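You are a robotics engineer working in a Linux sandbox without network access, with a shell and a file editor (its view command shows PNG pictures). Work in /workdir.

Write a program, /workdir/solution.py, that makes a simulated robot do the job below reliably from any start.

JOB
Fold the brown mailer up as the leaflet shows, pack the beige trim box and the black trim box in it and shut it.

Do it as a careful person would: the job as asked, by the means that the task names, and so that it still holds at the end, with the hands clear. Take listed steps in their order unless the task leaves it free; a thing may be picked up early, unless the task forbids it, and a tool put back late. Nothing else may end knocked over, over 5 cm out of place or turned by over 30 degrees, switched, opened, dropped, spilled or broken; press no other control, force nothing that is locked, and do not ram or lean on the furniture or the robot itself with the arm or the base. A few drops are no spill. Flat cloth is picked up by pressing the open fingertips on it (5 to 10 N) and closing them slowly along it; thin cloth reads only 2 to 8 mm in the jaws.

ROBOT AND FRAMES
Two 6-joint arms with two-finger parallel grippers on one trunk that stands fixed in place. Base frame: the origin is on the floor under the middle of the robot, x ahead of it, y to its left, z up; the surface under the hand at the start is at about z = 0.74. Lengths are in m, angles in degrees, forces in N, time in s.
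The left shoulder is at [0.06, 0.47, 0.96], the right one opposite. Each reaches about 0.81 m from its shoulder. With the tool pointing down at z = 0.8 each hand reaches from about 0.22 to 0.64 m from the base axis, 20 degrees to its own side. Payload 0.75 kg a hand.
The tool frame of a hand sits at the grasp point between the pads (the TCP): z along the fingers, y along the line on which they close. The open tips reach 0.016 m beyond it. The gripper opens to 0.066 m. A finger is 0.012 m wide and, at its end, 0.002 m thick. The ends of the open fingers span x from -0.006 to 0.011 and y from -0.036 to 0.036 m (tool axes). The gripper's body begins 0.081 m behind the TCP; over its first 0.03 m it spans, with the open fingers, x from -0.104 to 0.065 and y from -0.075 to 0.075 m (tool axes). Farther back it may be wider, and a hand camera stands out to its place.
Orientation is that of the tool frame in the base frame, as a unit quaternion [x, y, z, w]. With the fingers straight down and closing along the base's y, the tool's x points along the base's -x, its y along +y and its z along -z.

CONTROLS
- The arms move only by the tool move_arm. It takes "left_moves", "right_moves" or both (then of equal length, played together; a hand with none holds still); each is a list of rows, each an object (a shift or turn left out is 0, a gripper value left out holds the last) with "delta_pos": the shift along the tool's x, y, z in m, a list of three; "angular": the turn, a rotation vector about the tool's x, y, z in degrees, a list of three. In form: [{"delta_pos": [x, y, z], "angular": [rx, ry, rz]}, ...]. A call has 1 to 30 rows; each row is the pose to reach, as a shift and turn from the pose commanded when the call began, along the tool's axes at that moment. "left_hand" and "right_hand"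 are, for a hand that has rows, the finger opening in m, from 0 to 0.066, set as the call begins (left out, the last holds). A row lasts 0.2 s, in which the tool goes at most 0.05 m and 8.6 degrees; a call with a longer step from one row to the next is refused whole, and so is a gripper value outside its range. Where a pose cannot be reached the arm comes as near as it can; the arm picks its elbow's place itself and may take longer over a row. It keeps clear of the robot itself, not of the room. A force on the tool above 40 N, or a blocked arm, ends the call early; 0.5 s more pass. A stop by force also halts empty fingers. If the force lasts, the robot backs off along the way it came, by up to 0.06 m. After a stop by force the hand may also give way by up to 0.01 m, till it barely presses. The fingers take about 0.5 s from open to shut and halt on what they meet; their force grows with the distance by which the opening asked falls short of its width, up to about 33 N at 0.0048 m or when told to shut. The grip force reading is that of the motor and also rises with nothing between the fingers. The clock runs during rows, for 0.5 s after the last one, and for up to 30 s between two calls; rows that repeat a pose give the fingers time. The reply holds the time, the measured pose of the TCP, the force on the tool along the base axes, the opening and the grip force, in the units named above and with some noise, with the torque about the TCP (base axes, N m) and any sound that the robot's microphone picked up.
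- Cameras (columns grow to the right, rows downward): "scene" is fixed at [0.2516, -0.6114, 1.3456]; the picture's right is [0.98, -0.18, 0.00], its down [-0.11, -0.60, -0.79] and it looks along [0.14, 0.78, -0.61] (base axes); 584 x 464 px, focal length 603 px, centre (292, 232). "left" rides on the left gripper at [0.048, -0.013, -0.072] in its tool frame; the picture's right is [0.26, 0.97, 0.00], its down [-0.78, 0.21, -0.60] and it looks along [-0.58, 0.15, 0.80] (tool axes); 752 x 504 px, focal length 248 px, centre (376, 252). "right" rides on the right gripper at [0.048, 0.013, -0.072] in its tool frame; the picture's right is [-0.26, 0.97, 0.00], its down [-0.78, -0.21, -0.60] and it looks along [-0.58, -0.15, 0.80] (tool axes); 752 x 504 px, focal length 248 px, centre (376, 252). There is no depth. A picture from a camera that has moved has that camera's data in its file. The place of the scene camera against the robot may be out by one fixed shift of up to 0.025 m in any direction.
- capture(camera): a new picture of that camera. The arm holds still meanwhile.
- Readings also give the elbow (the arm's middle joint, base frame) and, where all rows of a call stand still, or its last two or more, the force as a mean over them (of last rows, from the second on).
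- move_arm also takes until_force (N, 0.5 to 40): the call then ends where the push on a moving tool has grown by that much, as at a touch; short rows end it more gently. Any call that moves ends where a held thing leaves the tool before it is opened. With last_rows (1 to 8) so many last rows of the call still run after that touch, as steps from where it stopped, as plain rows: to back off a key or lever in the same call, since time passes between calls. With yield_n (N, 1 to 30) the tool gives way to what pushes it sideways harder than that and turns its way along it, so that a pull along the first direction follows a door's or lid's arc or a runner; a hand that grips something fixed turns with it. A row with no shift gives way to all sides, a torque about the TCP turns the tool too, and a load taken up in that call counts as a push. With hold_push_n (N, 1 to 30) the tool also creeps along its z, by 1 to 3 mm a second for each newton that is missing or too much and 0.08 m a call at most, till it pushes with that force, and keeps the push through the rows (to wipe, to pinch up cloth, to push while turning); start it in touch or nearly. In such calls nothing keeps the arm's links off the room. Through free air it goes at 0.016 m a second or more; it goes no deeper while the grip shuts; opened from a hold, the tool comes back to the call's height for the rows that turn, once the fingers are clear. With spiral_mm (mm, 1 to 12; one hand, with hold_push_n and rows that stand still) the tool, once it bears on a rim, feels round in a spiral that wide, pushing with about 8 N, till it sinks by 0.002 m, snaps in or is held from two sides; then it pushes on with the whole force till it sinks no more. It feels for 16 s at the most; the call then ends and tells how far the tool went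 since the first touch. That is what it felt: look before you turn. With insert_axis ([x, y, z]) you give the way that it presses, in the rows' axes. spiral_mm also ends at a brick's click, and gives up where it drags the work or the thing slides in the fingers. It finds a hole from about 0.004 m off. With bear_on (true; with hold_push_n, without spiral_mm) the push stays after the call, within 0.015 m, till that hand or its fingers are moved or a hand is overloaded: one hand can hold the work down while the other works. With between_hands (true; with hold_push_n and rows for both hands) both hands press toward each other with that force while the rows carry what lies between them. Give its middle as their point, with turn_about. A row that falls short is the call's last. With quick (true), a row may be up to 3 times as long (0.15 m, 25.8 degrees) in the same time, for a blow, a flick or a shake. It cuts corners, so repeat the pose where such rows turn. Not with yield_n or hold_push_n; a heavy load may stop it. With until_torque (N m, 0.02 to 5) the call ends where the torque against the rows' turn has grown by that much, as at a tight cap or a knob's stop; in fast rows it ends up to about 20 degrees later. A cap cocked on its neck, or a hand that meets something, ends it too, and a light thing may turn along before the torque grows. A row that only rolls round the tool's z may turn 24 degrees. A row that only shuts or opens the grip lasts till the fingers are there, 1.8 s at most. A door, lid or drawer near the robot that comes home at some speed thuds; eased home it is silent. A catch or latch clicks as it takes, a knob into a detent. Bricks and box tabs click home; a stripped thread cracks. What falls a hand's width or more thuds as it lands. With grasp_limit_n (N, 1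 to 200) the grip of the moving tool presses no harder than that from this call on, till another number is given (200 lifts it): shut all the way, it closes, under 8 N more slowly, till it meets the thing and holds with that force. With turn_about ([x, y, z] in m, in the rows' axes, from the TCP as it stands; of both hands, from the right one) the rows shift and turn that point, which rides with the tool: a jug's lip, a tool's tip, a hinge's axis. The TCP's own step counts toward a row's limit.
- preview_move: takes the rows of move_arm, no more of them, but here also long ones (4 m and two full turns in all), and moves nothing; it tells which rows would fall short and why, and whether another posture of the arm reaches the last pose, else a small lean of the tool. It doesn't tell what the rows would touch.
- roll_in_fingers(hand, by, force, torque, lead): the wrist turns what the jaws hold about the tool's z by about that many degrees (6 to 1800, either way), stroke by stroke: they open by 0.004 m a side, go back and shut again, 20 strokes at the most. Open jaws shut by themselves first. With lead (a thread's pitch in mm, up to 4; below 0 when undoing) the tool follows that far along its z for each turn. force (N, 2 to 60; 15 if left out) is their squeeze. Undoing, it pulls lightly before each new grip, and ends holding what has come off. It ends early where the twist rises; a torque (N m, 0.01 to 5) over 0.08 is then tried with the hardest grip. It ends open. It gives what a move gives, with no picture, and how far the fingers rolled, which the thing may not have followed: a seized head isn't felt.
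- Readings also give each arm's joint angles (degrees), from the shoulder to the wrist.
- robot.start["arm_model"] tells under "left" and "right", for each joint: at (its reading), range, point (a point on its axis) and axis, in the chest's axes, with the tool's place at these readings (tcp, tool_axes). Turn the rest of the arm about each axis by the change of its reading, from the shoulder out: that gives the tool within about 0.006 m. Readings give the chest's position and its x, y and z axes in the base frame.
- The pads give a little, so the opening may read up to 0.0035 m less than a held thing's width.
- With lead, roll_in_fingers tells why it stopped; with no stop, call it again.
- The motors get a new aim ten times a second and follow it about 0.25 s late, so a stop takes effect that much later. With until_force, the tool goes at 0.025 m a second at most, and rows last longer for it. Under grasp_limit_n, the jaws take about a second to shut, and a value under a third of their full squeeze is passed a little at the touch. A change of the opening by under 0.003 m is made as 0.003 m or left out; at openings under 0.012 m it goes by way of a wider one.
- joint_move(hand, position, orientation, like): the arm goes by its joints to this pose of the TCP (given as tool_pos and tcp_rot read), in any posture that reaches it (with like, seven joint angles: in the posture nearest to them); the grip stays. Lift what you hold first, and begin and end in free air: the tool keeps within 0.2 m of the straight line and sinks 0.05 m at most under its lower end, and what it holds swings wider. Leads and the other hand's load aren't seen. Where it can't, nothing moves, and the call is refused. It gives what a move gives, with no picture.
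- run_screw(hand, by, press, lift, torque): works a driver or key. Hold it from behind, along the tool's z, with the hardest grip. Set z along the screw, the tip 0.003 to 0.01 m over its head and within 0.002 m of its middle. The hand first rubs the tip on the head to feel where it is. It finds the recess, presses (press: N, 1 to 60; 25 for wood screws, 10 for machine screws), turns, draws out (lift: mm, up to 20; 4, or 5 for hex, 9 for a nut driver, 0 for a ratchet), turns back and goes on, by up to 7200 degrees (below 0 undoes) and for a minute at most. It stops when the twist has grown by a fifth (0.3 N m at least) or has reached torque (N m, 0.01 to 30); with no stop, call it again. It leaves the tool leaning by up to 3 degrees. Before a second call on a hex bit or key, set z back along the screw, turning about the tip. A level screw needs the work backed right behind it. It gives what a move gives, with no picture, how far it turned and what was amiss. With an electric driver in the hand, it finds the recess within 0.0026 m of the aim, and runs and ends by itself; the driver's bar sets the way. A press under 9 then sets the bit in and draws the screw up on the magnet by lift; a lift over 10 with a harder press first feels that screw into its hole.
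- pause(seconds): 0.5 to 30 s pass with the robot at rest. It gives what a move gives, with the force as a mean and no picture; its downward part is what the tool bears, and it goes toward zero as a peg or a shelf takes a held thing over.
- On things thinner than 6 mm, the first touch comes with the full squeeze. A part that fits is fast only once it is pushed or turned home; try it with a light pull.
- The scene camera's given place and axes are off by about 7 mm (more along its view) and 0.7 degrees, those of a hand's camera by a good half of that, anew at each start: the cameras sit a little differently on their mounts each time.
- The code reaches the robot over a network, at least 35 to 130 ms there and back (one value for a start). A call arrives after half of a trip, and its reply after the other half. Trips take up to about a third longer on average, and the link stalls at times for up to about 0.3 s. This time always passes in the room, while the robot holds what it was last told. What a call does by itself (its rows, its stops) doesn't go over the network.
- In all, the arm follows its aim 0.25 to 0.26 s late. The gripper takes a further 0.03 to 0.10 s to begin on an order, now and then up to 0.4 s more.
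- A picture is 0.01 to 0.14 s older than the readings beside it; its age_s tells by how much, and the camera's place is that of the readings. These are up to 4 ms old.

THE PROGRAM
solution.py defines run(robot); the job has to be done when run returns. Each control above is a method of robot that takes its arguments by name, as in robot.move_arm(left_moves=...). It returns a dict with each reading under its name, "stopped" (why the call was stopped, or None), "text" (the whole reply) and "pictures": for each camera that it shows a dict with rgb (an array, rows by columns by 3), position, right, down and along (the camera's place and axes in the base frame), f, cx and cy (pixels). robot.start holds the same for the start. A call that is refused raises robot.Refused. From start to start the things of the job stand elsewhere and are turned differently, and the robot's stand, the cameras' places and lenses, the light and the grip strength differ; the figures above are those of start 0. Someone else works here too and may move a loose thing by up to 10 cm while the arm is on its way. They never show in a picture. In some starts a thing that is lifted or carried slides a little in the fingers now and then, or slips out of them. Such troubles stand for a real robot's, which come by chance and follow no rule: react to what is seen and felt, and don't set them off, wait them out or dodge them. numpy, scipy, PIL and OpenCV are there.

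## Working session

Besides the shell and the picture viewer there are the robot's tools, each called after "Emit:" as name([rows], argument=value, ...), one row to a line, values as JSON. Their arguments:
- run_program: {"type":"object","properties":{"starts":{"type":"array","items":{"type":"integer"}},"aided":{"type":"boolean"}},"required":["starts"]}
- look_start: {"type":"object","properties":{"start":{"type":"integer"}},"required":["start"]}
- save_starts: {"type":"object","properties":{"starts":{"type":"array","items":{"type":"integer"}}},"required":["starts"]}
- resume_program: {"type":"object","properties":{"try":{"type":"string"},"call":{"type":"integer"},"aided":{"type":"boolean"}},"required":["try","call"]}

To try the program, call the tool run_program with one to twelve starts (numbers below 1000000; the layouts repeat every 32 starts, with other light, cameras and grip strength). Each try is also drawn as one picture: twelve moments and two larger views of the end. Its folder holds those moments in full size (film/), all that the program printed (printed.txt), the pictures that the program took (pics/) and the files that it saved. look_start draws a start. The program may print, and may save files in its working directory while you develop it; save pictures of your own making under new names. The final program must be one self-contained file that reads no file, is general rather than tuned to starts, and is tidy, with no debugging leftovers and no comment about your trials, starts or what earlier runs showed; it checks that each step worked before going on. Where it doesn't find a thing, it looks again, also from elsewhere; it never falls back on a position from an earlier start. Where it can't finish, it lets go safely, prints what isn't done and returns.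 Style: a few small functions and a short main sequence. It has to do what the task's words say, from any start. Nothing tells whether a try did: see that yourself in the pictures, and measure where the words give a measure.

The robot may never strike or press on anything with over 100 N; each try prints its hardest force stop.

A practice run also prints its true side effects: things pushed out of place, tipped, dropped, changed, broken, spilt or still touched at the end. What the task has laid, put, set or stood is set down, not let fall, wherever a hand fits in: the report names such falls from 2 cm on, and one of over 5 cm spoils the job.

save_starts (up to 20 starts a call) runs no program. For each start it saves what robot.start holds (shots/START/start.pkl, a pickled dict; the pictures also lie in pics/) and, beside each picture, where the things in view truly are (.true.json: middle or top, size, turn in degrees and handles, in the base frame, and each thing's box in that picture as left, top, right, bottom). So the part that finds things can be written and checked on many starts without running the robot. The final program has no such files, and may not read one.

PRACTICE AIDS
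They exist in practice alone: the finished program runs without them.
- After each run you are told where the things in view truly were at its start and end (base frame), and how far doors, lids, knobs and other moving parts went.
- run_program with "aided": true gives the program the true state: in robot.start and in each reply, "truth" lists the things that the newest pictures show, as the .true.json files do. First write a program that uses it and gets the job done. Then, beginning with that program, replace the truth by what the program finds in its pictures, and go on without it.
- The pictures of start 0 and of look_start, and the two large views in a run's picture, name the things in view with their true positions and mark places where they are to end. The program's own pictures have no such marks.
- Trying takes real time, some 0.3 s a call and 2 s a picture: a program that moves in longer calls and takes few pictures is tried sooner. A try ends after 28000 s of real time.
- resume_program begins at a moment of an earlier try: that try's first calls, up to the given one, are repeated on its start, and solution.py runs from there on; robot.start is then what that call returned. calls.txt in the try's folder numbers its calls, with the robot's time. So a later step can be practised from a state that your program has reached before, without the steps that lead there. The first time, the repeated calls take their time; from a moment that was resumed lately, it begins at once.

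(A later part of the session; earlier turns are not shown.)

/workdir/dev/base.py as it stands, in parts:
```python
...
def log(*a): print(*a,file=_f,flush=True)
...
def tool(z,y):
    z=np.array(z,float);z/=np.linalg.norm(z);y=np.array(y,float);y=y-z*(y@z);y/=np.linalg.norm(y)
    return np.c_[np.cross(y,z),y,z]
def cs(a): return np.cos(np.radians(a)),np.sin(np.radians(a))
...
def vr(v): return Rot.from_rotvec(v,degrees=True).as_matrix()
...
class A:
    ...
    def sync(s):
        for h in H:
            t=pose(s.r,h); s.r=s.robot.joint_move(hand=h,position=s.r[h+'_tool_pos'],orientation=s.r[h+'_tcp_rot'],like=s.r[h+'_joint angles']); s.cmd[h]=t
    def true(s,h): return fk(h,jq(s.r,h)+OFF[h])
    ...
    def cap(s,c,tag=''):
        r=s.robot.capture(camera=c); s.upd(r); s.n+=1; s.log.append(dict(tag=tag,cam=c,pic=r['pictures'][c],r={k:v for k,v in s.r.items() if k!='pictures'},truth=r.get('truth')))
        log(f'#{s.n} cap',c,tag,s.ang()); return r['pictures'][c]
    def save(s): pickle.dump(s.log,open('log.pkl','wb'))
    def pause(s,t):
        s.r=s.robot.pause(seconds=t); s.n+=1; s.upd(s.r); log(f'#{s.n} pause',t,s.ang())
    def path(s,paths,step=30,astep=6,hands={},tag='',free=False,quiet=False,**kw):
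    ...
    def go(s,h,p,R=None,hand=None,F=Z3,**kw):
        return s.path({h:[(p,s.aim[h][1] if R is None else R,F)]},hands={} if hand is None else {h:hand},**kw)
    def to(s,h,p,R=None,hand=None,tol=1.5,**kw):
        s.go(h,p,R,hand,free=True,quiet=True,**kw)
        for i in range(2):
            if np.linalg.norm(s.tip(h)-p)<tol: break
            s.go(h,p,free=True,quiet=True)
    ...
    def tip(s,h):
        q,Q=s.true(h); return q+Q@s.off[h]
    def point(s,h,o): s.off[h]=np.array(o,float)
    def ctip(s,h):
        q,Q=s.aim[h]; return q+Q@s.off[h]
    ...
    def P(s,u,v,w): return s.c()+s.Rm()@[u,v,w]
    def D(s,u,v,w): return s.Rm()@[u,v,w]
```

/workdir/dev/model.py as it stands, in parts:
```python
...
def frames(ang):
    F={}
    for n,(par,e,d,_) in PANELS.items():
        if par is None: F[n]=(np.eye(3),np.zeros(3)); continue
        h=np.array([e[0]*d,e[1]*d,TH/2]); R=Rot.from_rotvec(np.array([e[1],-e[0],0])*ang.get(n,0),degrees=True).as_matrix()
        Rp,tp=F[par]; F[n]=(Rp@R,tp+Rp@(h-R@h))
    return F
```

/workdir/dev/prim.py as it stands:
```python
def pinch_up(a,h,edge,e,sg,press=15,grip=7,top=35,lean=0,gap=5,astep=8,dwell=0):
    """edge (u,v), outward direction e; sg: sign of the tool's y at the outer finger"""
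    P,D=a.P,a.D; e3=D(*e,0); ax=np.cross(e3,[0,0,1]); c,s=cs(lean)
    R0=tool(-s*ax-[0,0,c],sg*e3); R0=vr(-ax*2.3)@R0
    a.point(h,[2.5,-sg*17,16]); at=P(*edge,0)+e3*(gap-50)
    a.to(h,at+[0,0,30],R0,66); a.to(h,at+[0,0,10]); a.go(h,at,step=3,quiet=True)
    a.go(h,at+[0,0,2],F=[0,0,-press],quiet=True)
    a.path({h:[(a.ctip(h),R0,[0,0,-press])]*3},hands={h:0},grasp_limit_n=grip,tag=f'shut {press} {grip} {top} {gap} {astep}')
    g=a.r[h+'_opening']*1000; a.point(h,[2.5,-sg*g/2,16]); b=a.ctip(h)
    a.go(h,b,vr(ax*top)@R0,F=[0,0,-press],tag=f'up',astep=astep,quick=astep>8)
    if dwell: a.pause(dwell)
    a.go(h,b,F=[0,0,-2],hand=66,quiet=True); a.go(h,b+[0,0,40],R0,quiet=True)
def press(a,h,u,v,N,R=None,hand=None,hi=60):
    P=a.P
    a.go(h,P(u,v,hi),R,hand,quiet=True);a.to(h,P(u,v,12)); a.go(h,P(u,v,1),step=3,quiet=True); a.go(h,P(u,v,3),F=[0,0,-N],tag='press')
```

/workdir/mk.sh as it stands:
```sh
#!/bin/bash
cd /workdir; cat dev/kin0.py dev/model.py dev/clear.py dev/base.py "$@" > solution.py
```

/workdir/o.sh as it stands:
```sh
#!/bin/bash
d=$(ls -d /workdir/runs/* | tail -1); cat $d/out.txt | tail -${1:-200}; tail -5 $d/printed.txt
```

Emit:
run_program(starts=[18], aided=true)

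```text
start 18: the program ran to its end; ended at 64 s after 46 calls; force stops 0; side effects: ml box is still touched; ml box front is still touched; picture: runs/028_start18/film.png
truly, at the start (base frame, m): brown mailer middle [0.35, 0.003, 0.741], turned -99.0 degrees; trim box middle [0.355, -0.294, 0.75], turned -82.0 degrees; brown mailer inside top [0.354, 0.003, 0.743], turned -99.0 degrees; trim box middle [0.471, -0.305, 0.75], turned 148.0 degrees; brown mailer front wall middle [0.265, 0.017, 0.741], turned to 0.0 degrees (shut 90.0, open 0.0); brown mailer back wall middle [0.434, -0.01, 0.741], turned to -0.0 degrees (shut 90.0, open 0.0); brown mailer left outer wall middle [0.368, 0.122, 0.741], turned to -0.0 degrees (shut 90.0, open 0.0); brown mailer right outer wall middle [0.331, -0.115, 0.741], turned to -0.0 degrees (shut 90.0, open 0.0); brown mailer left front ear middle [0.283, 0.124, 0.741], turned to -0.0 degrees (shut 90.0, open 0.0); brown mailer left back ear middle [0.449, 0.098, 0.741], turned to 0.0 degrees (shut 90.0, open 0.0); brown mailer right front ear middle [0.25, -0.091, 0.741], turned to -0.0 degrees (shut 90.0, open 0.0); brown mailer right back ear middle [0.416, -0.117, 0.741], turned to 0.0 degrees (shut 90.0, open 0.0); brown mailer left wall top middle [0.373, 0.156, 0.741], turned to 0.0 degrees (shut 90.0, open 0.0); brown mailer right wall top middle [0.326, -0.15, 0.741], turned to 0.0 degrees (shut 90.0, open 0.0); brown mailer lid middle [0.517, -0.023, 0.741], turned to -0.0 degrees (shut 90.0, open 0.0); brown mailer left inner wall middle [0.379, 0.19, 0.741], turned to 0.0 degrees (shut 90.0, open 0.0)
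truly, at the end (base frame, m): brown mailer middle [0.398, -0.001, 0.741], turned -99.0 degrees; trim box middle [0.355, -0.294, 0.75], turned -82.0 degrees; brown mailer inside top [0.402, -0.002, 0.743], turned -99.0 degrees; trim box middle [0.471, -0.305, 0.75], turned 148.0 degrees; brown mailer front wall middle [0.331, 0.009, 0.77], turned to 64.0 degrees (shut 90.0, open 0.0); brown mailer left outer wall middle [0.417, 0.117, 0.742], turned to 0.0 degrees (shut 90.0, open 0.0); brown mailer right front ear middle [0.314, -0.098, 0.769], turned to 0.0 degrees (shut 90.0, open 0.0); brown mailer left back ear middle [0.498, 0.093, 0.742], turned to 0.0 degrees (shut 90.0, open 0.0); brown mailer back wall middle [0.482, -0.015, 0.741], turned to 0.0 degrees (shut 90.0, open 0.0); brown mailer left wall top middle [0.422, 0.151, 0.742], turned to -0.0 degrees (shut 90.0, open 0.0); brown mailer left front ear middle [0.349, 0.117, 0.769], turned to 0.0 degrees (shut 90.0, open 0.0); brown mailer right outer wall middle [0.379, -0.12, 0.742], turned to 0.0 degrees (shut 90.0, open 0.0); brown mailer left inner wall middle [0.428, 0.185, 0.742], turned to -0.0 degrees (shut 90.0, open 0.0); brown mailer right wall top middle [0.373, -0.154, 0.742], turned to -0.0 degrees (shut 90.0, open 0.0); brown mailer left lid wing middle [0.581, 0.071, 0.742], turned to 0.0 degrees (shut 90.0, open 0.0); brown mailer right back ear middle [0.464, -0.122, 0.742], turned to 0.0 degrees (shut 90.0, open 0.0)
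truly, parts that move: brown mailer front wall turns from 90 (shut) to 0 (open) degrees: 0 at the start, 0 to 106.6 on the way, 64 at the end; brown mailer back wall turns from 90 (shut) to 0 (open) degrees: -0 at the start, -0 to -0 on the way, 0 at the end; brown mailer left outer wall turns from 90 (shut) to 0 (open) degrees: -0 at the start, -0 to -0 on the way, 0 at the end; brown mailer right outer wall turns from 90 (shut) to 0 (open) degrees: -0 at the start, -0 to -0 on the way, 0 at the end; brown mailer left front ear turns from 90 (shut) to 0 (open) degrees: -0 at the start, -0 to -0 on the way, 0 at the end; brown mailer left back ear turns from 90 (shut) to 0 (open) degrees: 0 at the start, 0 to 0 on the way, 0 at the end; brown mailer right front ear turns from 90 (shut) to 0 (open) degrees: -0 at the start, -0 to -0 on the way, 0 at the end; brown mailer right back ear turns from 90 (shut) to 0 (open) degrees: 0 at the start, 0 to 0 on the way, 0 at the end
```

```bash
cd /workdir && ./o.sh 70
```

```text
#1  l (-11 15 102) e(-1 0 1) F(0 1 3) W0.1 g0.0 M=350,3,741/-99 | 
#7 press l (-10 17 3) e(0 2 0) F(0 1 7) W0.4  | 
#8  l (-16 32 3) e(-0 3 0) F(-5 -14 8) W-3.1 M=393,1,741/-101 | 
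#9  l (-13 31 32) e(1 1 -1) F(1 3 -4) W0.7 M=395,2,741/-101 | 
#10  l (-196 0 102) e(4 0 2) F(2 9 -3) W-0.4  | 
#11  r (63 -68 76) e(3 2 -4) F(8 -3 2) W-0.1  | 
#19 shut 26 18 30 5 20 r (38 -69 -0) e(-1 1 -2) F(0 1 25) W0.8 g61.0 M=394,2,742/-101 | r.f+/front:-0 r.f-/front:-0
#20 up r (39 -55 1) e(-1 2 -2) F(11 -5 28) W-0.6 g59.7 front=29 M=394,2,741/-101 | r.f+/front:-0 r.f-/front:-0
#21 pause 1 
set 8.1
#29 press l (-51 14 2) e(0 -1 -1) F(-4 -10 28) W-0.5 front=8 M=395,0,741/-101 | 
#30  r (34 -130 35) e(-1 1 -1) F(-8 1 -3) W1.1  | 
#33  r (37 -121 -1) e(2 1 -1) F(7 -1 4) W-0.3  | 
#34  r (36 -114 -0) e(1 0 -0) F(8 -6 3) W-3.4  | r.f+/front:-1
#35 15 r (36 -112 8) e(1 -10 -5) F(0 -6 -5) W-6.0 front=16 | r.f+/front:-0
#36 30 r (34 -111 17) e(1 -12 -8) F(-1 -6 -5) W-6.0 front=24 M=396,0,741/-100 | r.f+/front:1
#37 45 r (34 -107 26) e(2 -15 -10) F(0 -6 -6) W-6.2 front=32 M=398,-1,741/-99 | r.f+/front:0
#38 60 r (35 -100 35) e(-0 -21 -8) F(3 -7 -4) W-6.1 front=43 | r.f+/front:1
#39 75 r (31 -86 45) e(-4 -19 -4) F(6 -7 0) W-5.6 front=60 | r.f+/front:1
#40 90 r (31 -66 51) e(-4 -11 1) F(8 -6 3) W-3.4 front=79 | r.f+/front:0
#41 105 r (31 -54 50) e(-4 -12 1) F(8 -8 4) W-3.3 front=92 | r.f+/front:-0
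#42 120 r (29 -41 45) e(-6 -12 2) F(7 -8 5) W-3.7 front=107 | r.f+/front:-1
#43 105 r (31 -49 46) e(-4 -7 -3) F(-10 2 -3) W-1.8 front=98 | r.f+/front:-0
#44 90 r (33 -58 46) e(-2 -4 -4) F(-10 3 -4) W-1.1 front=86 | r.f+/front:-0
#45 75 r (35 -68 44) e(-0 -1 -5) F(-10 4 -5) W-0.3 front=75 | r.f+/front:1
#46 60 r (36 -79 38) e(1 0 -5) F(-10 3 -5) W-0.2 front=64 | r.f+/front:1
```

```bash
cd /workdir && cat lay.py | head -40; python3 - <<'EOF'
import json,glob
for s in range(32):
    T={}; B=[]
    for f in glob.glob(f'shots/{s}/pics/*.true.json'):
        for t in json.load(open(f))['things']:
            if t['name']=='trim box':
                k=(t['centre'][0],t['centre'][1],t['yaw'])
                if k not in B: B.append(k)
            else: T[t['name']]=t
    m=T.get('brown mailer')
    import pickle
    st=pickle.load(open(f'shots/{s}/start.pkl','rb'))
    print(s,m and (m['centre'][:2],m['yaw']),B,[round(x,2) for x in st['pictures']['scene']['position']])
EOF
```

```text
import pickle,json,numpy as np,cv2
def top(pic,S=320,z=0.74):
    Y,X=np.meshgrid(np.arange(0.7*S,-0.6*S,-1)/S,np.arange(0.95*S,0,-1)/S)
    P=np.stack([X,Y,np.full_like(X,z)],-1)-np.array(pic['position'])
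    d=P@np.array(pic['along']); d=np.maximum(d,1e-3)
    x=pic['f']*(P@np.array(pic['right']))/d+pic['cx']-.5;y=pic['f']*(P@np.array(pic['down']))/d+pic['cy']-.5
    return cv2.remap(pic['rgb'],x.astype('f4'),y.astype('f4'),cv2.INTER_LINEAR)
for part in (0,1):
  ims=[]
  for i in range(16*part,16*part+16):
    s=pickle.load(open(f'shots/{i}/start.pkl','rb'))
    im=top(s['pictures']['scene']).copy()
    for c in ('right','left'):
        t=top(s['pictures'][c]); m=(im.max(2)<55)&(t.max(2)>im.max(2)); im[m]=t[m]
    for x in np.arange(0.2,0.9,0.2): cv2.line(im,(0,int((0.95-x)*320)),(500,int((0.95-x)*320)),(255,255,0),1)
    for y in np.arange(-0.4,0.7,0.2): cv2.line(im,(int((0.7-y)*320),0),(int((0.7-y)*320),500),(255,0,0) if abs(y)<.01 else (255,255,0),1)
    cv2.putText(im,str(i),(5,25),0,0.9,(255,255,255),2)
    ims.append(im)
  cv2.imwrite(f'pics/lay{part}.png',np.vstack([np.hstack(ims[k*4:k*4+4]) for k in range(4)])[...,::-1])
0 ([0.292, 0.108], -54.0) [(0.363, -0.187, 141.0), (0.513, -0.157, -22.0)] [np.float64(0.25), np.float64(-0.61), np.float64(1.35)]
1 ([0.408, 0.197], -64.0) [(0.273, -0.027, 86.0), (0.45, -0.159, 84.0)] [np.float64(0.1), np.float64(-0.31), np.float64(1.57)]
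2 ([0.251, 0.039], -76.0) [(0.553, -0.153, 59.0), (0.429, -0.139, -111.0)] [np.float64(-0.11), np.float64(-0.41), np.float64(1.44)]
3 ([0.311, 0.169], -79.0) [(0.324, -0.138, 88.0), (0.571, -0.009, 165.0)] [np.float64(-0.1), np.float64(-0.39), np.float64(1.86)]
4 ([0.288, 0.056], -59.0) [(0.534, -0.176, 15.0), (0.293, -0.234, 121.0)] [np.float64(0.26), np.float64(0.64), np.float64(1.46)]
5 ([0.348, 0.153], -80.0) [(0.457, -0.207, 89.0), (0.517, -0.063, 147.0)] [np.float64(0.11), np.float64(0.71), np.float64(1.4)]
6 ([0.332, 0.098], -100.0) [(0.41, -0.209, 123.0), (0.511, -0.203, 163.0)] [np.float64(0.12), np.float64(0.65), np.float64(1.31)]
7 ([0.318, 0.105], -125.0) [(0.284, -0.199, -11.0), (0.384, -0.236, 145.0)] [np.float64(-0.05), np.float64(-0.42), np.float64(1.47)]
8 ([0.422, 0.2], -85.0) [(0.629, -0.15, -124.0), (0.507, -0.065, 72.0)] [np.float64(-0.15), np.float64(-0.92), np.float64(1.83)]
9 ([0.322, 0.083], -81.0) [(0.277, -0.19, -19.0), (0.493, -0.132, -99.0)] [np.float64(0.18), np.float64(0.69), np.float64(1.41)]
10 ([0.282, 0.125], -121.0) [(0.501, -0.251, 128.0), (0.342, -0.176, 48.0)] [np.float64(0.2), np.float64(0.59), np.float64(1.51)]
11 ([0.296, 0.089], -114.0) [(0.347, -0.278, -159.0), (0.344, -0.18, 18.0)] [np.float64(0.12), np.float64(-0.68), np.float64(1.31)]
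12 ([0.338, 0.08], -84.0) [(0.431, -0.259, 145.0), (0.541, -0.118, 164.0)] [np.float64(0.06), np.float64(-0.36), np.float64(1.55)]
13 ([0.311, 0.225], -110.0) [(0.379, -0.127, -168.0), (0.517, -0.083, 145.0)] [np.float64(0.22), np.float64(-0.29), np.float64(1.56)]
14 ([0.362, 0.132], -70.0) [(0.346, -0.213, 75.0), (0.439, -0.205, -1.0)] [np.float64(0.17), np.float64(0.67), np.float64(1.42)]
15 ([0.331, 0.123], -84.0) [(0.568, -0.108, -69.0), (0.523, -0.224, 166.0)] [np.float64(0.25), np.float64(0.51), np.float64(1.57)]
16 ([0.264, 0.039], -70.0) [(0.491, -0.092, 123.0), (0.456, -0.331, 160.0)] [np.float64(0.19), np.float64(-0.27), np.float64(1.7)]
17 ([0.256, 0.09], -75.0) [(0.272, -0.228, 147.0), (0.516, -0.139, -110.0)] [np.float64(-0.11), np.float64(-0.41), np.float64(1.45)]
18 ([0.35, 0.003], -99.0) [(0.355, -0.294, -82.0), (0.471, -0.305, 148.0)] [np.float64(0.36), np.float64(0.54), np.float64(1.46)]
19 ([0.251, 0.096], -116.0) [(0.358, -0.185, -106.0), (0.455, -0.153, -142.0)] [np.float64(0.02), np.float64(0.7), np.float64(1.32)]
20 ([0.275, 0.054], -91.0) [(0.49, -0.169, -123.0), (0.482, -0.305, 89.0)] [np.float64(0.07), np.float64(-0.28), np.float64(1.86)]
21 ([0.328, 0.049], -63.0) [(0.407, -0.302, -152.0), (0.58, -0.131, -148.0)] [np.float64(0.11), np.float64(0.81), np.float64(1.68)]
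22 ([0.342, 0.136], -69.0) [(0.319, -0.121, 74.0), (0.507, -0.18, 139.0)] [np.float64(0.0), np.float64(-0.33), np.float64(1.52)]
23 ([0.341, 0.137], -81.0) [(0.403, -0.116, -160.0), (0.586, -0.19, 122.0)] [np.float64(0.03), np.float64(-0.72), np.float64(1.66)]
24 ([0.327, 0.186], -81.0) [(0.351, -0.182, -160.0), (0.54, 0.016, 161.0)] [np.float64(0.3), np.float64(0.65), np.float64(1.53)]
25 ([0.309, 0.178], -60.0) [(0.505, -0.064, -11.0), (0.612, -0.094, 131.0)] [np.float64(-0.21), np.float64(-0.69), np.float64(2.02)]
26 ([0.293, 0.254], -103.0) [(0.306, -0.128, -74.0), (0.42, -0.083, -80.0)] [np.float64(-0.04), np.float64(1.04), np.float64(1.6)]
27 ([0.31, 0.184], -79.0) [(0.27, -0.117, -12.0), (0.479, -0.106, -52.0)] [np.float64(0.16), np.float64(0.62), np.float64(1.57)]
28 ([0.398, 0.156], -76.0) [(0.375, -0.126, 148.0), (0.488, -0.164, -48.0)] [np.float64(-0.21), np.float64(-0.58), np.float64(2.17)]
29 ([0.276, 0.192], -100.0) [(0.524, 0.013, 52.0), (0.479, -0.135, 50.0)] [np.float64(0.05), np.float64(0.71), np.float64(1.38)]
30 ([0.321, -0.024], -93.0) [(0.307, -0.342, -115.0), (0.462, -0.269, -169.0)] [np.float64(-0.15), np.float64(-0.68), np.float64(1.8)]
31 ([0.356, 0.139], -114.0) [(0.288, -0.219, -157.0), (0.451, -0.151, -96.0)] [np.float64(-0.02), np.float64(-0.31), np.float64(1.58)]
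```

View /workdir/pics/lay0.png

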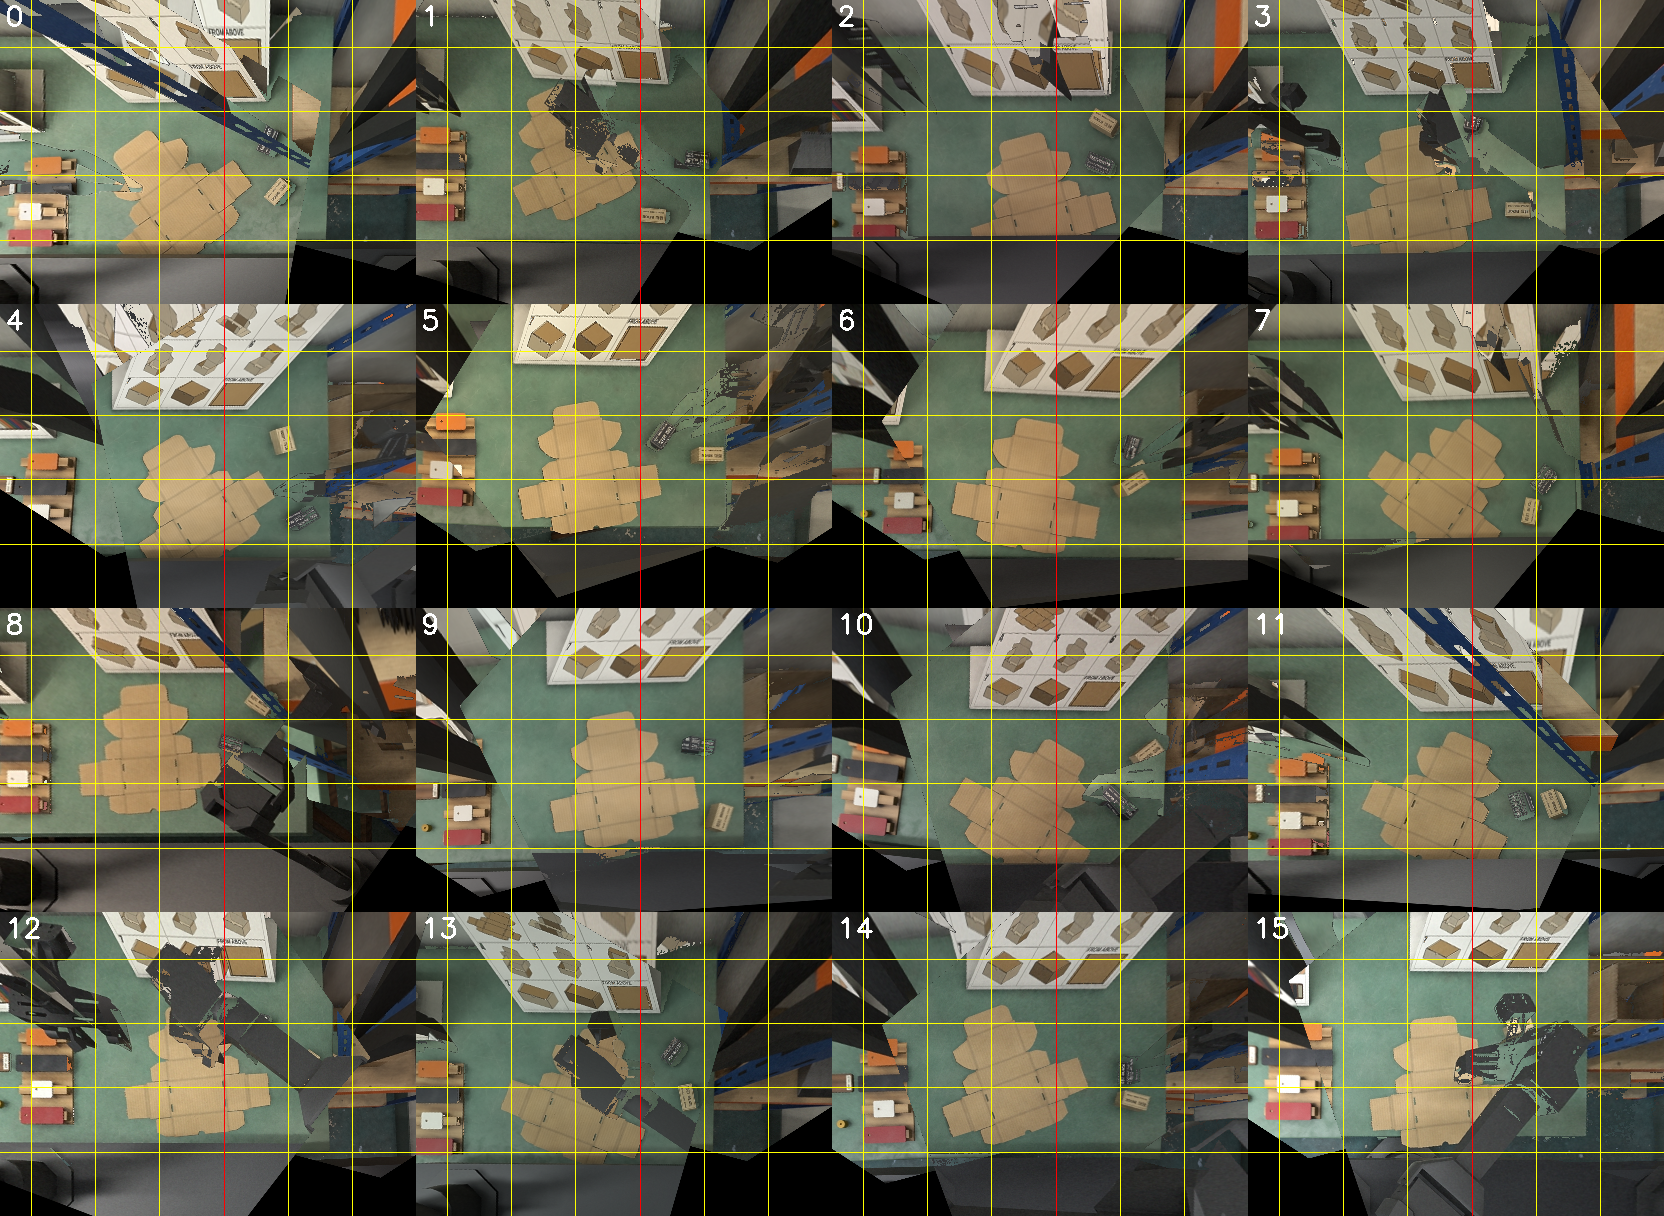

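```bash
cd /workdir && cat > dev/e11.py <<'EOF'
def run(robot):
    a=A(robot); P,D=a.P,a.D; a.sync()
    a.F['left']=np.array([0,0,-22.])
    RR=tool(D(-0.25,0.15,-1),D(0,-1,-0.15)); a.point('right',[2.5,33,16])
    def at(th,r,N=0,u=35): c,s=cs(th); return P(u,-54.1-r*c,r*s),RR,D(0,c*N,-s*N)
    a.path({'right':[at(40,50),at(40,90)]},tag='free'); a.pause(2)
    # ear backwards: finger on the inner face of the right front ear
    a.go('right',P(115,-60,90),hand=0); a.point('right',[2.5,0,16])
    th=a.A['front']; c,s=cs(th); 
    def ear(al,d=38,r=30):
        F=frames({'front':th,'fearR':al})['fearR']; return P(*(F[0]@[85+d,-54.1-r,4.5]+F[1]))
    a.go('right',ear(30),tag='ear')
    for al in (0,-15,-30,-45,-60): a.go('right',ear(al),tag=f'ear {al}')
    a.pause(1)
    a.go('right',ear(30),tag='ear'); a.go('right',P(60,-50,90),hand=0)
    for t in (30,15,0):
        c,s=cs(t); a.go('right',P(50,-54.1-45*c+4*s,45*s+4*c),tag=f'back {t}'); a.pause(1)
        a.go('right',P(50,-55,60),tag='off'); a.pause(1)
    a.save()
EOF
./mk.sh dev/prim.py dev/e11.py; tail -3 runs/028_start18/calls.txt
```

```text
44 62.6 s move_arm
45 63.5 s move_arm
46 64.3 s move_arm
```

Emit:
resume_program(try="028_start18", call=46, aided=true)

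```text
start 18: the program ran to its end; ended at 77 s after 11 calls; force stops 0; side effects: ml box is still touched; ml box right front ear is still touched; picture: runs/029_start18/film.png
truly, at the start (base frame, m): brown mailer middle [0.35, 0.003, 0.741], turned -99.0 degrees; trim box middle [0.355, -0.294, 0.75], turned -82.0 degrees; brown mailer inside top [0.354, 0.003, 0.743], turned -99.0 degrees; trim box middle [0.471, -0.305, 0.75], turned 148.0 degrees; brown mailer front wall middle [0.265, 0.017, 0.741], turned to 0.0 degrees (shut 90.0, open 0.0); brown mailer back wall middle [0.434, -0.01, 0.741], turned to -0.0 degrees (shut 90.0, open 0.0); brown mailer left outer wall middle [0.368, 0.122, 0.741], turned to -0.0 degrees (shut 90.0, open 0.0); brown mailer right outer wall middle [0.331, -0.115, 0.741], turned to -0.0 degrees (shut 90.0, open 0.0); brown mailer left front ear middle [0.283, 0.124, 0.741], turned to -0.0 degrees (shut 90.0, open 0.0); brown mailer left back ear middle [0.449, 0.098, 0.741], turned to 0.0 degrees (shut 90.0, open 0.0); brown mailer right front ear middle [0.25, -0.091, 0.741], turned to -0.0 degrees (shut 90.0, open 0.0); brown mailer right back ear middle [0.416, -0.117, 0.741], turned to 0.0 degrees (shut 90.0, open 0.0); brown mailer left wall top middle [0.373, 0.156, 0.741], turned to 0.0 degrees (shut 90.0, open 0.0); brown mailer right wall top middle [0.326, -0.15, 0.741], turned to 0.0 degrees (shut 90.0, open 0.0); brown mailer lid middle [0.517, -0.023, 0.741], turned to -0.0 degrees (shut 90.0, open 0.0); brown mailer left inner wall middle [0.379, 0.19, 0.741], turned to 0.0 degrees (shut 90.0, open 0.0)
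truly, at the end (base frame, m): brown mailer middle [0.394, 0.0, 0.741], turned -103.0 degrees; trim box middle [0.355, -0.294, 0.75], turned -82.0 degrees; brown mailer inside top [0.398, 0.0, 0.743], turned -103.0 degrees; trim box middle [0.471, -0.305, 0.75], turned 148.0 degrees; brown mailer right front ear middle [0.289, -0.087, 0.741], turned to -0.0 degrees (shut 90.0, open 0.0); brown mailer left outer wall middle [0.42, 0.118, 0.742], turned to 0.0 degrees (shut 90.0, open 0.0); brown mailer left back ear middle [0.5, 0.088, 0.742], turned to 0.0 degrees (shut 90.0, open 0.0); brown mailer right outer wall middle [0.368, -0.117, 0.742], turned to 0.0 degrees (shut 90.0, open 0.0); brown mailer back wall middle [0.478, -0.018, 0.742], turned to 0.0 degrees (shut 90.0, open 0.0); brown mailer right wall top middle [0.361, -0.151, 0.742], turned to -0.0 degrees (shut 90.0, open 0.0); brown mailer left wall top middle [0.428, 0.152, 0.742], turned to -0.0 degrees (shut 90.0, open 0.0); brown mailer right inner wall middle [0.353, -0.184, 0.742], turned to -0.0 degrees (shut 90.0, open 0.0); brown mailer left front ear middle [0.336, 0.125, 0.742], turned to 0.0 degrees (shut 90.0, open 0.0); brown mailer front wall middle [0.311, 0.019, 0.742], turned to 0.0 degrees (shut 90.0, open 0.0); brown mailer left inner wall middle [0.435, 0.185, 0.742], turned to -0.0 degrees (shut 90.0, open 0.0); brown mailer left lid wing middle [0.582, 0.061, 0.742], turned to 0.0 degrees (shut 90.0, open 0.0)
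truly, parts that move: brown mailer front wall turns from 90 (shut) to 0 (open) degrees: 0 at the start, 0 to 106.6 on the way, 0 at the end; brown mailer back wall turns from 90 (shut) to 0 (open) degrees: -0 at the start, -0 to -0 on the way, 0 at the end; brown mailer left outer wall turns from 90 (shut) to 0 (open) degrees: -0 at the start, -0 to -0 on the way, 0 at the end; brown mailer right outer wall turns from 90 (shut) to 0 (open) degrees: -0 at the start, -0 to -0 on the way, 0 at the end; brown mailer left front ear turns from 90 (shut) to 0 (open) degrees: -0 at the start, -0 to -0 on the way, 0 at the end; brown mailer left back ear turns from 90 (shut) to 0 (open) degrees: 0 at the start, 0 to 0 on the way, 0 at the end; brown mailer right front ear turns from 90 (shut) to 0 (open) degrees: -0 at the start, -3.8 to -0 on the way, -0 at the end; brown mailer right back ear turns from 90 (shut) to 0 (open) degrees: 0 at the start, 0 to 0 on the way, 0 at the end
```

```bash
cd /workdir && ./o.sh 70
```

```text
#1 free r (42 -125 44) e(7 -2 -14) F(-8 3 -4) W0.3 front=53 M=398,-1,741/-99 | 
#2 pause 2 
#3  r (119 -63 79) e(4 -3 -11) F(-7 4 -3) W-0.3 g24.0  | 
#4 ear r (123 -57 29) e(7 -2 -9) F(0 1 3) W0.3  | 
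#5 ear 0 r (129 -70 18) e(6 -1 -9) F(-1 1 4) W0.8 front=49 fearR=-4 | r.f+/fearR:-1 r.f-/fearR:-0
#6 ear -15 r (130 -72 14) e(6 3 -8) F(-1 2 4) W1.8 front=37 M=397,-1,741/-100 | r.f+/fearR:-1 r.f-/fearR:0
#7 ear -30 r (128 -75 9) e(7 7 -7) F(1 4 6) W3.9 front=19 fearR=-2 M=396,-1,741/-101 | r.f+/fearR:-0 r.f-/fearR:-0
#8 ear -45 r (123 -83 3) e(7 5 -7) F(7 1 5) W3.3 front=1 fearR=0 M=394,0,741/-102 | r.rail/trunk:19 r.f+/fearR:-1 r.f-/fearR:-0
#9 ear -60 r (123 -83 3) e(14 13 -3) F(7 1 6) W8.1 right hand out of reach, approached as far as the arm can: row 1 (row 1: the arm would meet the robot's body; short by 0.013 m and 0.0 degrees) M=394,0,741/-103 | r.rail/trunk:18 r.f+/fearR:-0 r.f-/fearR:0
[ 64.92  29.32 113.52 -13.37  18.34 -10.38]
```

```bash
cd /workdir && cat > dev/e11.py <<'EOF'
def run(robot):
    a=A(robot); P,D=a.P,a.D; a.sync()
    a.F['left']=np.array([0,0,-22.]); a.point('right',[2.5,0,16])
    a.pause(1)
    a.go('right',a.tip('right')+D(0,20,70),tag='off'); a.pause(1); log(a.A)
    t=a.A['front']
    for t,dw in ((t-10,1),(t-20,1),(0,10)):
        t=max(t,0);c,s=cs(t); a.go('right',P(50,-54.1-45*c+4*s,45*s+4*c),tag=f'back {t}'); a.pause(dw)
        a.go('right',P(50,-55,60),tag='off'); a.pause(1); log(a.A['front'])
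    a.save()
EOF
./mk.sh dev/prim.py dev/e11.py; tail -4 runs/029_start18/calls.txt
```

```text
54 74.7 s move_arm
55 75.6 s move_arm
56 76.4 s move_arm
57 77.3 s move_arm
```

Emit:
resume_program(try="029_start18", call=56, aided=true)

```text
start 18: the program ran to its end; ended at 90 s after 10 calls; force stops 0; side effects: ml box is still touched; ml box front is still touched; picture: runs/030_start18/film.png
truly, at the start (base frame, m): brown mailer middle [0.35, 0.003, 0.741], turned -99.0 degrees; trim box middle [0.355, -0.294, 0.75], turned -82.0 degrees; brown mailer inside top [0.354, 0.003, 0.743], turned -99.0 degrees; trim box middle [0.471, -0.305, 0.75], turned 148.0 degrees; brown mailer front wall middle [0.265, 0.017, 0.741], turned to 0.0 degrees (shut 90.0, open 0.0); brown mailer back wall middle [0.434, -0.01, 0.741], turned to -0.0 degrees (shut 90.0, open 0.0); brown mailer left outer wall middle [0.368, 0.122, 0.741], turned to -0.0 degrees (shut 90.0, open 0.0); brown mailer right outer wall middle [0.331, -0.115, 0.741], turned to -0.0 degrees (shut 90.0, open 0.0); brown mailer left front ear middle [0.283, 0.124, 0.741], turned to -0.0 degrees (shut 90.0, open 0.0); brown mailer left back ear middle [0.449, 0.098, 0.741], turned to 0.0 degrees (shut 90.0, open 0.0); brown mailer right front ear middle [0.25, -0.091, 0.741], turned to -0.0 degrees (shut 90.0, open 0.0); brown mailer right back ear middle [0.416, -0.117, 0.741], turned to 0.0 degrees (shut 90.0, open 0.0); brown mailer left wall top middle [0.373, 0.156, 0.741], turned to 0.0 degrees (shut 90.0, open 0.0); brown mailer right wall top middle [0.326, -0.15, 0.741], turned to 0.0 degrees (shut 90.0, open 0.0); brown mailer lid middle [0.517, -0.023, 0.741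], turned to -0.0 degrees (shut 90.0, open 0.0); brown mailer left inner wall middle [0.379, 0.19, 0.741], turned to 0.0 degrees (shut 90.0, open 0.0)
truly, at the end (base frame, m): brown mailer middle [0.394, 0.001, 0.741], turned -103.0 degrees; trim box middle [0.355, -0.294, 0.75], turned -82.0 degrees; brown mailer inside top [0.398, 0.0, 0.743], turned -103.0 degrees; trim box middle [0.471, -0.305, 0.75], turned 148.0 degrees; brown mailer right front ear middle [0.288, -0.086, 0.742], turned to 0.0 degrees (shut 90.0, open 0.0); brown mailer front wall middle [0.311, 0.02, 0.741], turned to -0.0 degrees (shut 90.0, open 0.0); brown mailer left outer wall middle [0.421, 0.118, 0.742], turned to 0.0 degrees (shut 90.0, open 0.0); brown mailer left back ear middle [0.5, 0.088, 0.742], turned to 0.0 degrees (shut 90.0, open 0.0); brown mailer back wall middle [0.477, -0.018, 0.741], turned to -0.0 degrees (shut 90.0, open 0.0); brown mailer left wall top middle [0.429, 0.152, 0.742], turned to -0.0 degrees (shut 90.0, open 0.0); brown mailer right outer wall middle [0.367, -0.116, 0.742], turned to 0.0 degrees (shut 90.0, open 0.0); brown mailer left front ear middle [0.336, 0.126, 0.742], turned to 0.0 degrees (shut 90.0, open 0.0); brown mailer left inner wall middle [0.436, 0.185, 0.742], turned to -0.0 degrees (shut 90.0, open 0.0); brown mailer right wall top middle [0.359, -0.15, 0.742], turned to -0.0 degrees (shut 90.0, open 0.0); brown mailer left lid wing middle [0.582, 0.06, 0.742], turned to 0.0 degrees (shut 90.0, open 0.0); brown mailer right inner wall middle [0.352, -0.184, 0.742], turned to -0.0 degrees (shut 90.0, open 0.0)
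truly, parts that move: brown mailer front wall turns from 90 (shut) to 0 (open) degrees: 0 at the start, 0 to 64 on the way, -0 at the end; brown mailer back wall turns from 90 (shut) to 0 (open) degrees: -0 at the start, -0 to -0 on the way, -0 at the end; brown mailer left outer wall turns from 90 (shut) to 0 (open) degrees: -0 at the start, -0 to -0 on the way, 0 at the end; brown mailer right outer wall turns from 90 (shut) to 0 (open) degrees: -0 at the start, -0 to -0 on the way, 0 at the end; brown mailer left front ear turns from 90 (shut) to 0 (open) degrees: -0 at the start, -0 to -0 on the way, 0 at the end; brown mailer left back ear turns from 90 (shut) to 0 (open) degrees: 0 at the start, 0 to 0 on the way, 0 at the end; brown mailer right front ear turns from 90 (shut) to 0 (open) degrees: -0 at the start, -3.8 to -0 on the way, 0 at the end; brown mailer right back ear turns from 90 (shut) to 0 (open) degrees: 0 at the start, 0 to 0 on the way, 0 at the end
```

```bash
cd /workdir && ./o.sh 70
```

```text
#1 pause 1 M=394,0,741/-103
#2 off r (130 -65 61) e(7 -2 -12) F(-1 0 -5) W0.8 front=17 | 
#3 pause 1 
{'fearR': -0.5, 'outerL': 0.0, 'bearL': 0.0, 'outerR': 0.0, 'topR': -0.0, 'back': 0.0, 'topL': -0.0, 'innerR': -0.0, 'fearL': 0.0, 'front': 17.2, 'innerL': -0.0, 'wingL': 0.0}
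#4 back 7.199999999999999 r (59 -95 2) e(8 3 -8) F(9 1 7) W1.6 front=0 M=394,1,741/-103 | r.rail/trunk:21 r.f+/front:-0 r.f-/front:-1
#5 pause 1 
#6 off r (59 -57 46) e(9 -2 -14) F(0 -0 -4) W-0.1 front=16 | 
#7 pause 1 
16.2
#8 back 0 r (57 -91 2) e(7 8 -2) F(2 1 13) W3.2 right hand out of reach, approached as far as the arm can: row 3 (row 3: the arm would meet the robot's body; short by 0.003 m and 0.0 degrees) front=0 | r.rail/trunk:25 r.f+/front:-1 r.f-/front:-0
[ 67.35  37.18  97.46 -12.03  27.94  -9.41]
```

```bash
cd /workdir && cat >> dev/prim.py <<'EOF'
def lean(a,az,t,y):
    """wrist lies towards azimuth az (mailer frame, from +u), t degrees off vertical; y hint in the mailer frame"""
    (c,s),(ct,st)=cs(az),cs(t); return tool(-a.D(c*st,s*st,ct),a.D(*y))
def lift(a,h,d=40,hand=None):
    a.go(h,a.tip(h)+[0,0,3],quiet=True); a.go(h,a.tip(h)+[0,0,d],hand=hand,quiet=True)
def drag(a,h,x,y,yaw,at=(0,20)):
    P,D=a.P,a.D; a.point(h,[2.5,0,16]); s=-1 if h=='left' else 1
    R=lean(a,90+s*-90,18,(0,-s,0)); press(a,h,*at,10,R,66,hi=70)
    c0=a.c(); y0=a.T['brown mailer']['yaw']; p0=a.ctip(h); d=np.array([x,y,740])-c0; f=d/max(np.linalg.norm(d),10)*4
    a.path({h:[(c0+d*t+vr([0,0,(yaw-y0)*t])@(p0-c0),vr([0,0,(yaw-y0)*t])@R,f+[0,0,-10]) for t in np.linspace(.1,1,10)]},tag='drag'); lift(a,h)
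EOF
cat > dev/e12.py <<'EOF'
def run(robot):
    a=A(robot); P,D=a.P,a.D
    a.go('right',np.array([330,-260,900.]),free=True,hand=0)
    drag(a,'left',320,100,-90)
    a.go('left',P(-100,80,70),lean(a,180,0,(-1,0,0)))
    pinch_up(a,'left',(-133.5,82),(-1,0),1,16,8,38,astep=8); log('set',a.A['bearL'])
    a.point('left',[2.5,33,16]); a.go('left',P(-170,95,50),lean(a,180,60,(-1,0,0)))
    press(a,'right',25,-5,20,lean(a,-15,40,(0,-1,0)))
    def at(th,u,r,az=0,t=60): c,s=cs(th); return P(u,54.1+r*c+1.5*s,r*s+1.3-1.3*c),lean(a,180-az,t,(0,s,-c))
    a.to('left',P(-142,100,10)); a.go('left',P(-142,100,2),step=3,tag='down'); a.go('left',P(-95,102,3),step=8,tag='in')
    for th,u in ((10,-93),(20,-88),(30,-80),(45,-72),(60,-68),(75,-68),(90,-68),(105,-68)):
        a.path({'left':[at(th,u,49,12*np.sin(np.radians(th)))]},tag=str(th))
    a.pause(1)
    a.path({'left':[at(50,-68,49,10)]},tag='back'); a.path({'left':[at(45,-150,55,10)]},tag='out')
    a.cap('scene'); a.save()
EOF
./mk.sh dev/prim.py dev/e12.py
```

```text
(no output)
```

Emit:
run_program(starts=[18], aided=true)

```text
start 18: the program ran to its end; ended at 47 s after 24 calls; force stops 0; side effects: none; picture: runs/031_start18/film.png
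truly, at the start (base frame, m): brown mailer middle [0.35, 0.003, 0.741], turned -99.0 degrees; trim box middle [0.355, -0.294, 0.75], turned -82.0 degrees; brown mailer inside top [0.354, 0.003, 0.743], turned -99.0 degrees; trim box middle [0.471, -0.305, 0.75], turned 148.0 degrees; brown mailer front wall middle [0.265, 0.017, 0.741], turned to 0.0 degrees (shut 90.0, open 0.0); brown mailer back wall middle [0.434, -0.01, 0.741], turned to -0.0 degrees (shut 90.0, open 0.0); brown mailer left outer wall middle [0.368, 0.122, 0.741], turned to -0.0 degrees (shut 90.0, open 0.0); brown mailer right outer wall middle [0.331, -0.115, 0.741], turned to -0.0 degrees (shut 90.0, open 0.0); brown mailer left front ear middle [0.283, 0.124, 0.741], turned to -0.0 degrees (shut 90.0, open 0.0); brown mailer left back ear middle [0.449, 0.098, 0.741], turned to 0.0 degrees (shut 90.0, open 0.0); brown mailer right front ear middle [0.25, -0.091, 0.741], turned to -0.0 degrees (shut 90.0, open 0.0); brown mailer right back ear middle [0.416, -0.117, 0.741], turned to 0.0 degrees (shut 90.0, open 0.0); brown mailer left wall top middle [0.373, 0.156, 0.741], turned to 0.0 degrees (shut 90.0, open 0.0); brown mailer right wall top middle [0.326, -0.15, 0.741], turned to 0.0 degrees (shut 90.0, open 0.0); brown mailer lid middle [0.517, -0.023, 0.741], turned to -0.0 degrees (shut 90.0, open 0.0); brown mailer left inner wall middle [0.379, 0.19, 0.741], turned to 0.0 degrees (shut 90.0, open 0.0)
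truly, at the end (base frame, m): brown mailer middle [0.325, 0.069, 0.741], turned -100.0 degrees; trim box middle [0.355, -0.294, 0.75], turned -82.0 degrees; brown mailer inside top [0.329, 0.068, 0.743], turned -100.0 degrees; trim box middle [0.471, -0.305, 0.75], turned 148.0 degrees; brown mailer front wall middle [0.241, 0.084, 0.742], turned to 0.0 degrees (shut 90.0, open 0.0); brown mailer right outer wall middle [0.304, -0.049, 0.742], turned to 0.0 degrees (shut 90.0, open 0.0); brown mailer left back ear middle [0.427, 0.16, 0.749], turned to 17.1 degrees (shut 90.0, open 0.0); brown mailer right front ear middle [0.223, -0.023, 0.742], turned to 0.0 degrees (shut 90.0, open 0.0); brown mailer back wall middle [0.41, 0.054, 0.741], turned to -0.0 degrees (shut 90.0, open 0.0); brown mailer left wall top middle [0.352, 0.221, 0.742], turned to -0.0 degrees (shut 90.0, open 0.0); brown mailer left inner wall middle [0.358, 0.255, 0.742], turned to -0.0 degrees (shut 90.0, open 0.0); brown mailer right wall top middle [0.298, -0.084, 0.742], turned to 0.0 degrees (shut 90.0, open 0.0); brown mailer right back ear middle [0.389, -0.053, 0.742], turned to 0.0 degrees (shut 90.0, open 0.0); brown mailer left lid wing middle [0.51, 0.138, 0.742], turned to 0.1 degrees (shut 90.0, open 0.0); brown mailer left outer wall middle [0.346, 0.187, 0.742], turned to 0.0 degrees (shut 90.0, open 0.0); brown mailer right inner wall middle [0.292, -0.117, 0.742], turned to -0.0 degrees (shut 90.0, open 0.0)
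truly, parts that move: brown mailer front wall turns from 90 (shut) to 0 (open) degrees: 0 at the start, 0 to 0 on the way, 0 at the end; brown mailer back wall turns from 90 (shut) to 0 (open) degrees: -0 at the start, -0 to -0 on the way, -0 at the end; brown mailer left outer wall turns from 90 (shut) to 0 (open) degrees: -0 at the start, -0 to -0 on the way, 0 at the end; brown mailer right outer wall turns from 90 (shut) to 0 (open) degrees: -0 at the start, -0 to -0 on the way, 0 at the end; brown mailer left front ear turns from 90 (shut) to 0 (open) degrees: -0 at the start, -0 to -0 on the way, 0 at the end; brown mailer left back ear turns from 90 (shut) to 0 (open) degrees: 0 at the start, 0 to 44.3 on the way, 17.1 at the end; brown mailer right front ear turns from 90 (shut) to 0 (open) degrees: -0 at the start, -0 to -0 on the way, 0 at the end; brown mailer right back ear turns from 90 (shut) to 0 (open) degrees: 0 at the start, 0 to 0 on the way, 0 at the end
```

```bash
cd /workdir && ./o.sh 70
```

```text
#1  r (262 23 161) e(-0 1 1) F(1 1 3) W0.4 g0.0 M=350,3,741/-99 | 
#7 press l (-1 21 3) e(-1 -0 0) F(2 3 12) W0.3 M=349,3,741/-99 | l.f+/back:-1
#8 drag l (-30 10 4) e(2 -3 1) F(7 5 5) W-2.5 M=323,71,741/-100 | 
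#11  l (-97 78 73) e(3 -2 3) F(-3 -8 1) W-0.9 M=323,72,742/-100 | 
#18 shut 16 8 38 5 8 l (-87 80 1) e(1 -2 -1) F(-0 -3 22) W-1.4 g59.2  | l.f+/bearL:-0 l.f-/back:-1
#19 up l (-73 82 2) e(2 0 -1) F(-6 -8 21) W-0.7 g54.4 bearL=44 | l.f+/bearL:-1 l.f-/back:-0
set 17.1
#22  l (-168 92 48) e(2 -3 -2) F(0 -7 2) W-1.2 bearL=17 M=325,69,741/-100 | 
#24  r (31 4 35) e(6 9 23) F(8 -1 4) W1.6 q(52 -3 -68) right hand out of reach, approached as far as the arm can: row 1 (row 1: the arm can't take that pose from this posture; short by 0.005 m and 0.0 degrees)  | 
[ 65.68  40.71  99.32  52.27  -2.6  -68.23]
```

```bash
cd /workdir && python3 - <<'EOF'
from PIL import Image
ims=[]
for s in (5,1,26):
    row=[Image.open(f'shots/{s}/pics/000_scene.png'),Image.open(f'shots/{s}/pics/000_right.png').rotate(180)]
    ims.append(row)
o=Image.new('RGB',(584+752,504*3))
for i,r in enumerate(ims):
    o.paste(r[0],(0,504*i)); o.paste(r[1],(584,504*i))
o.save('pics/m.png')
EOF
```

```text
(no output)
```

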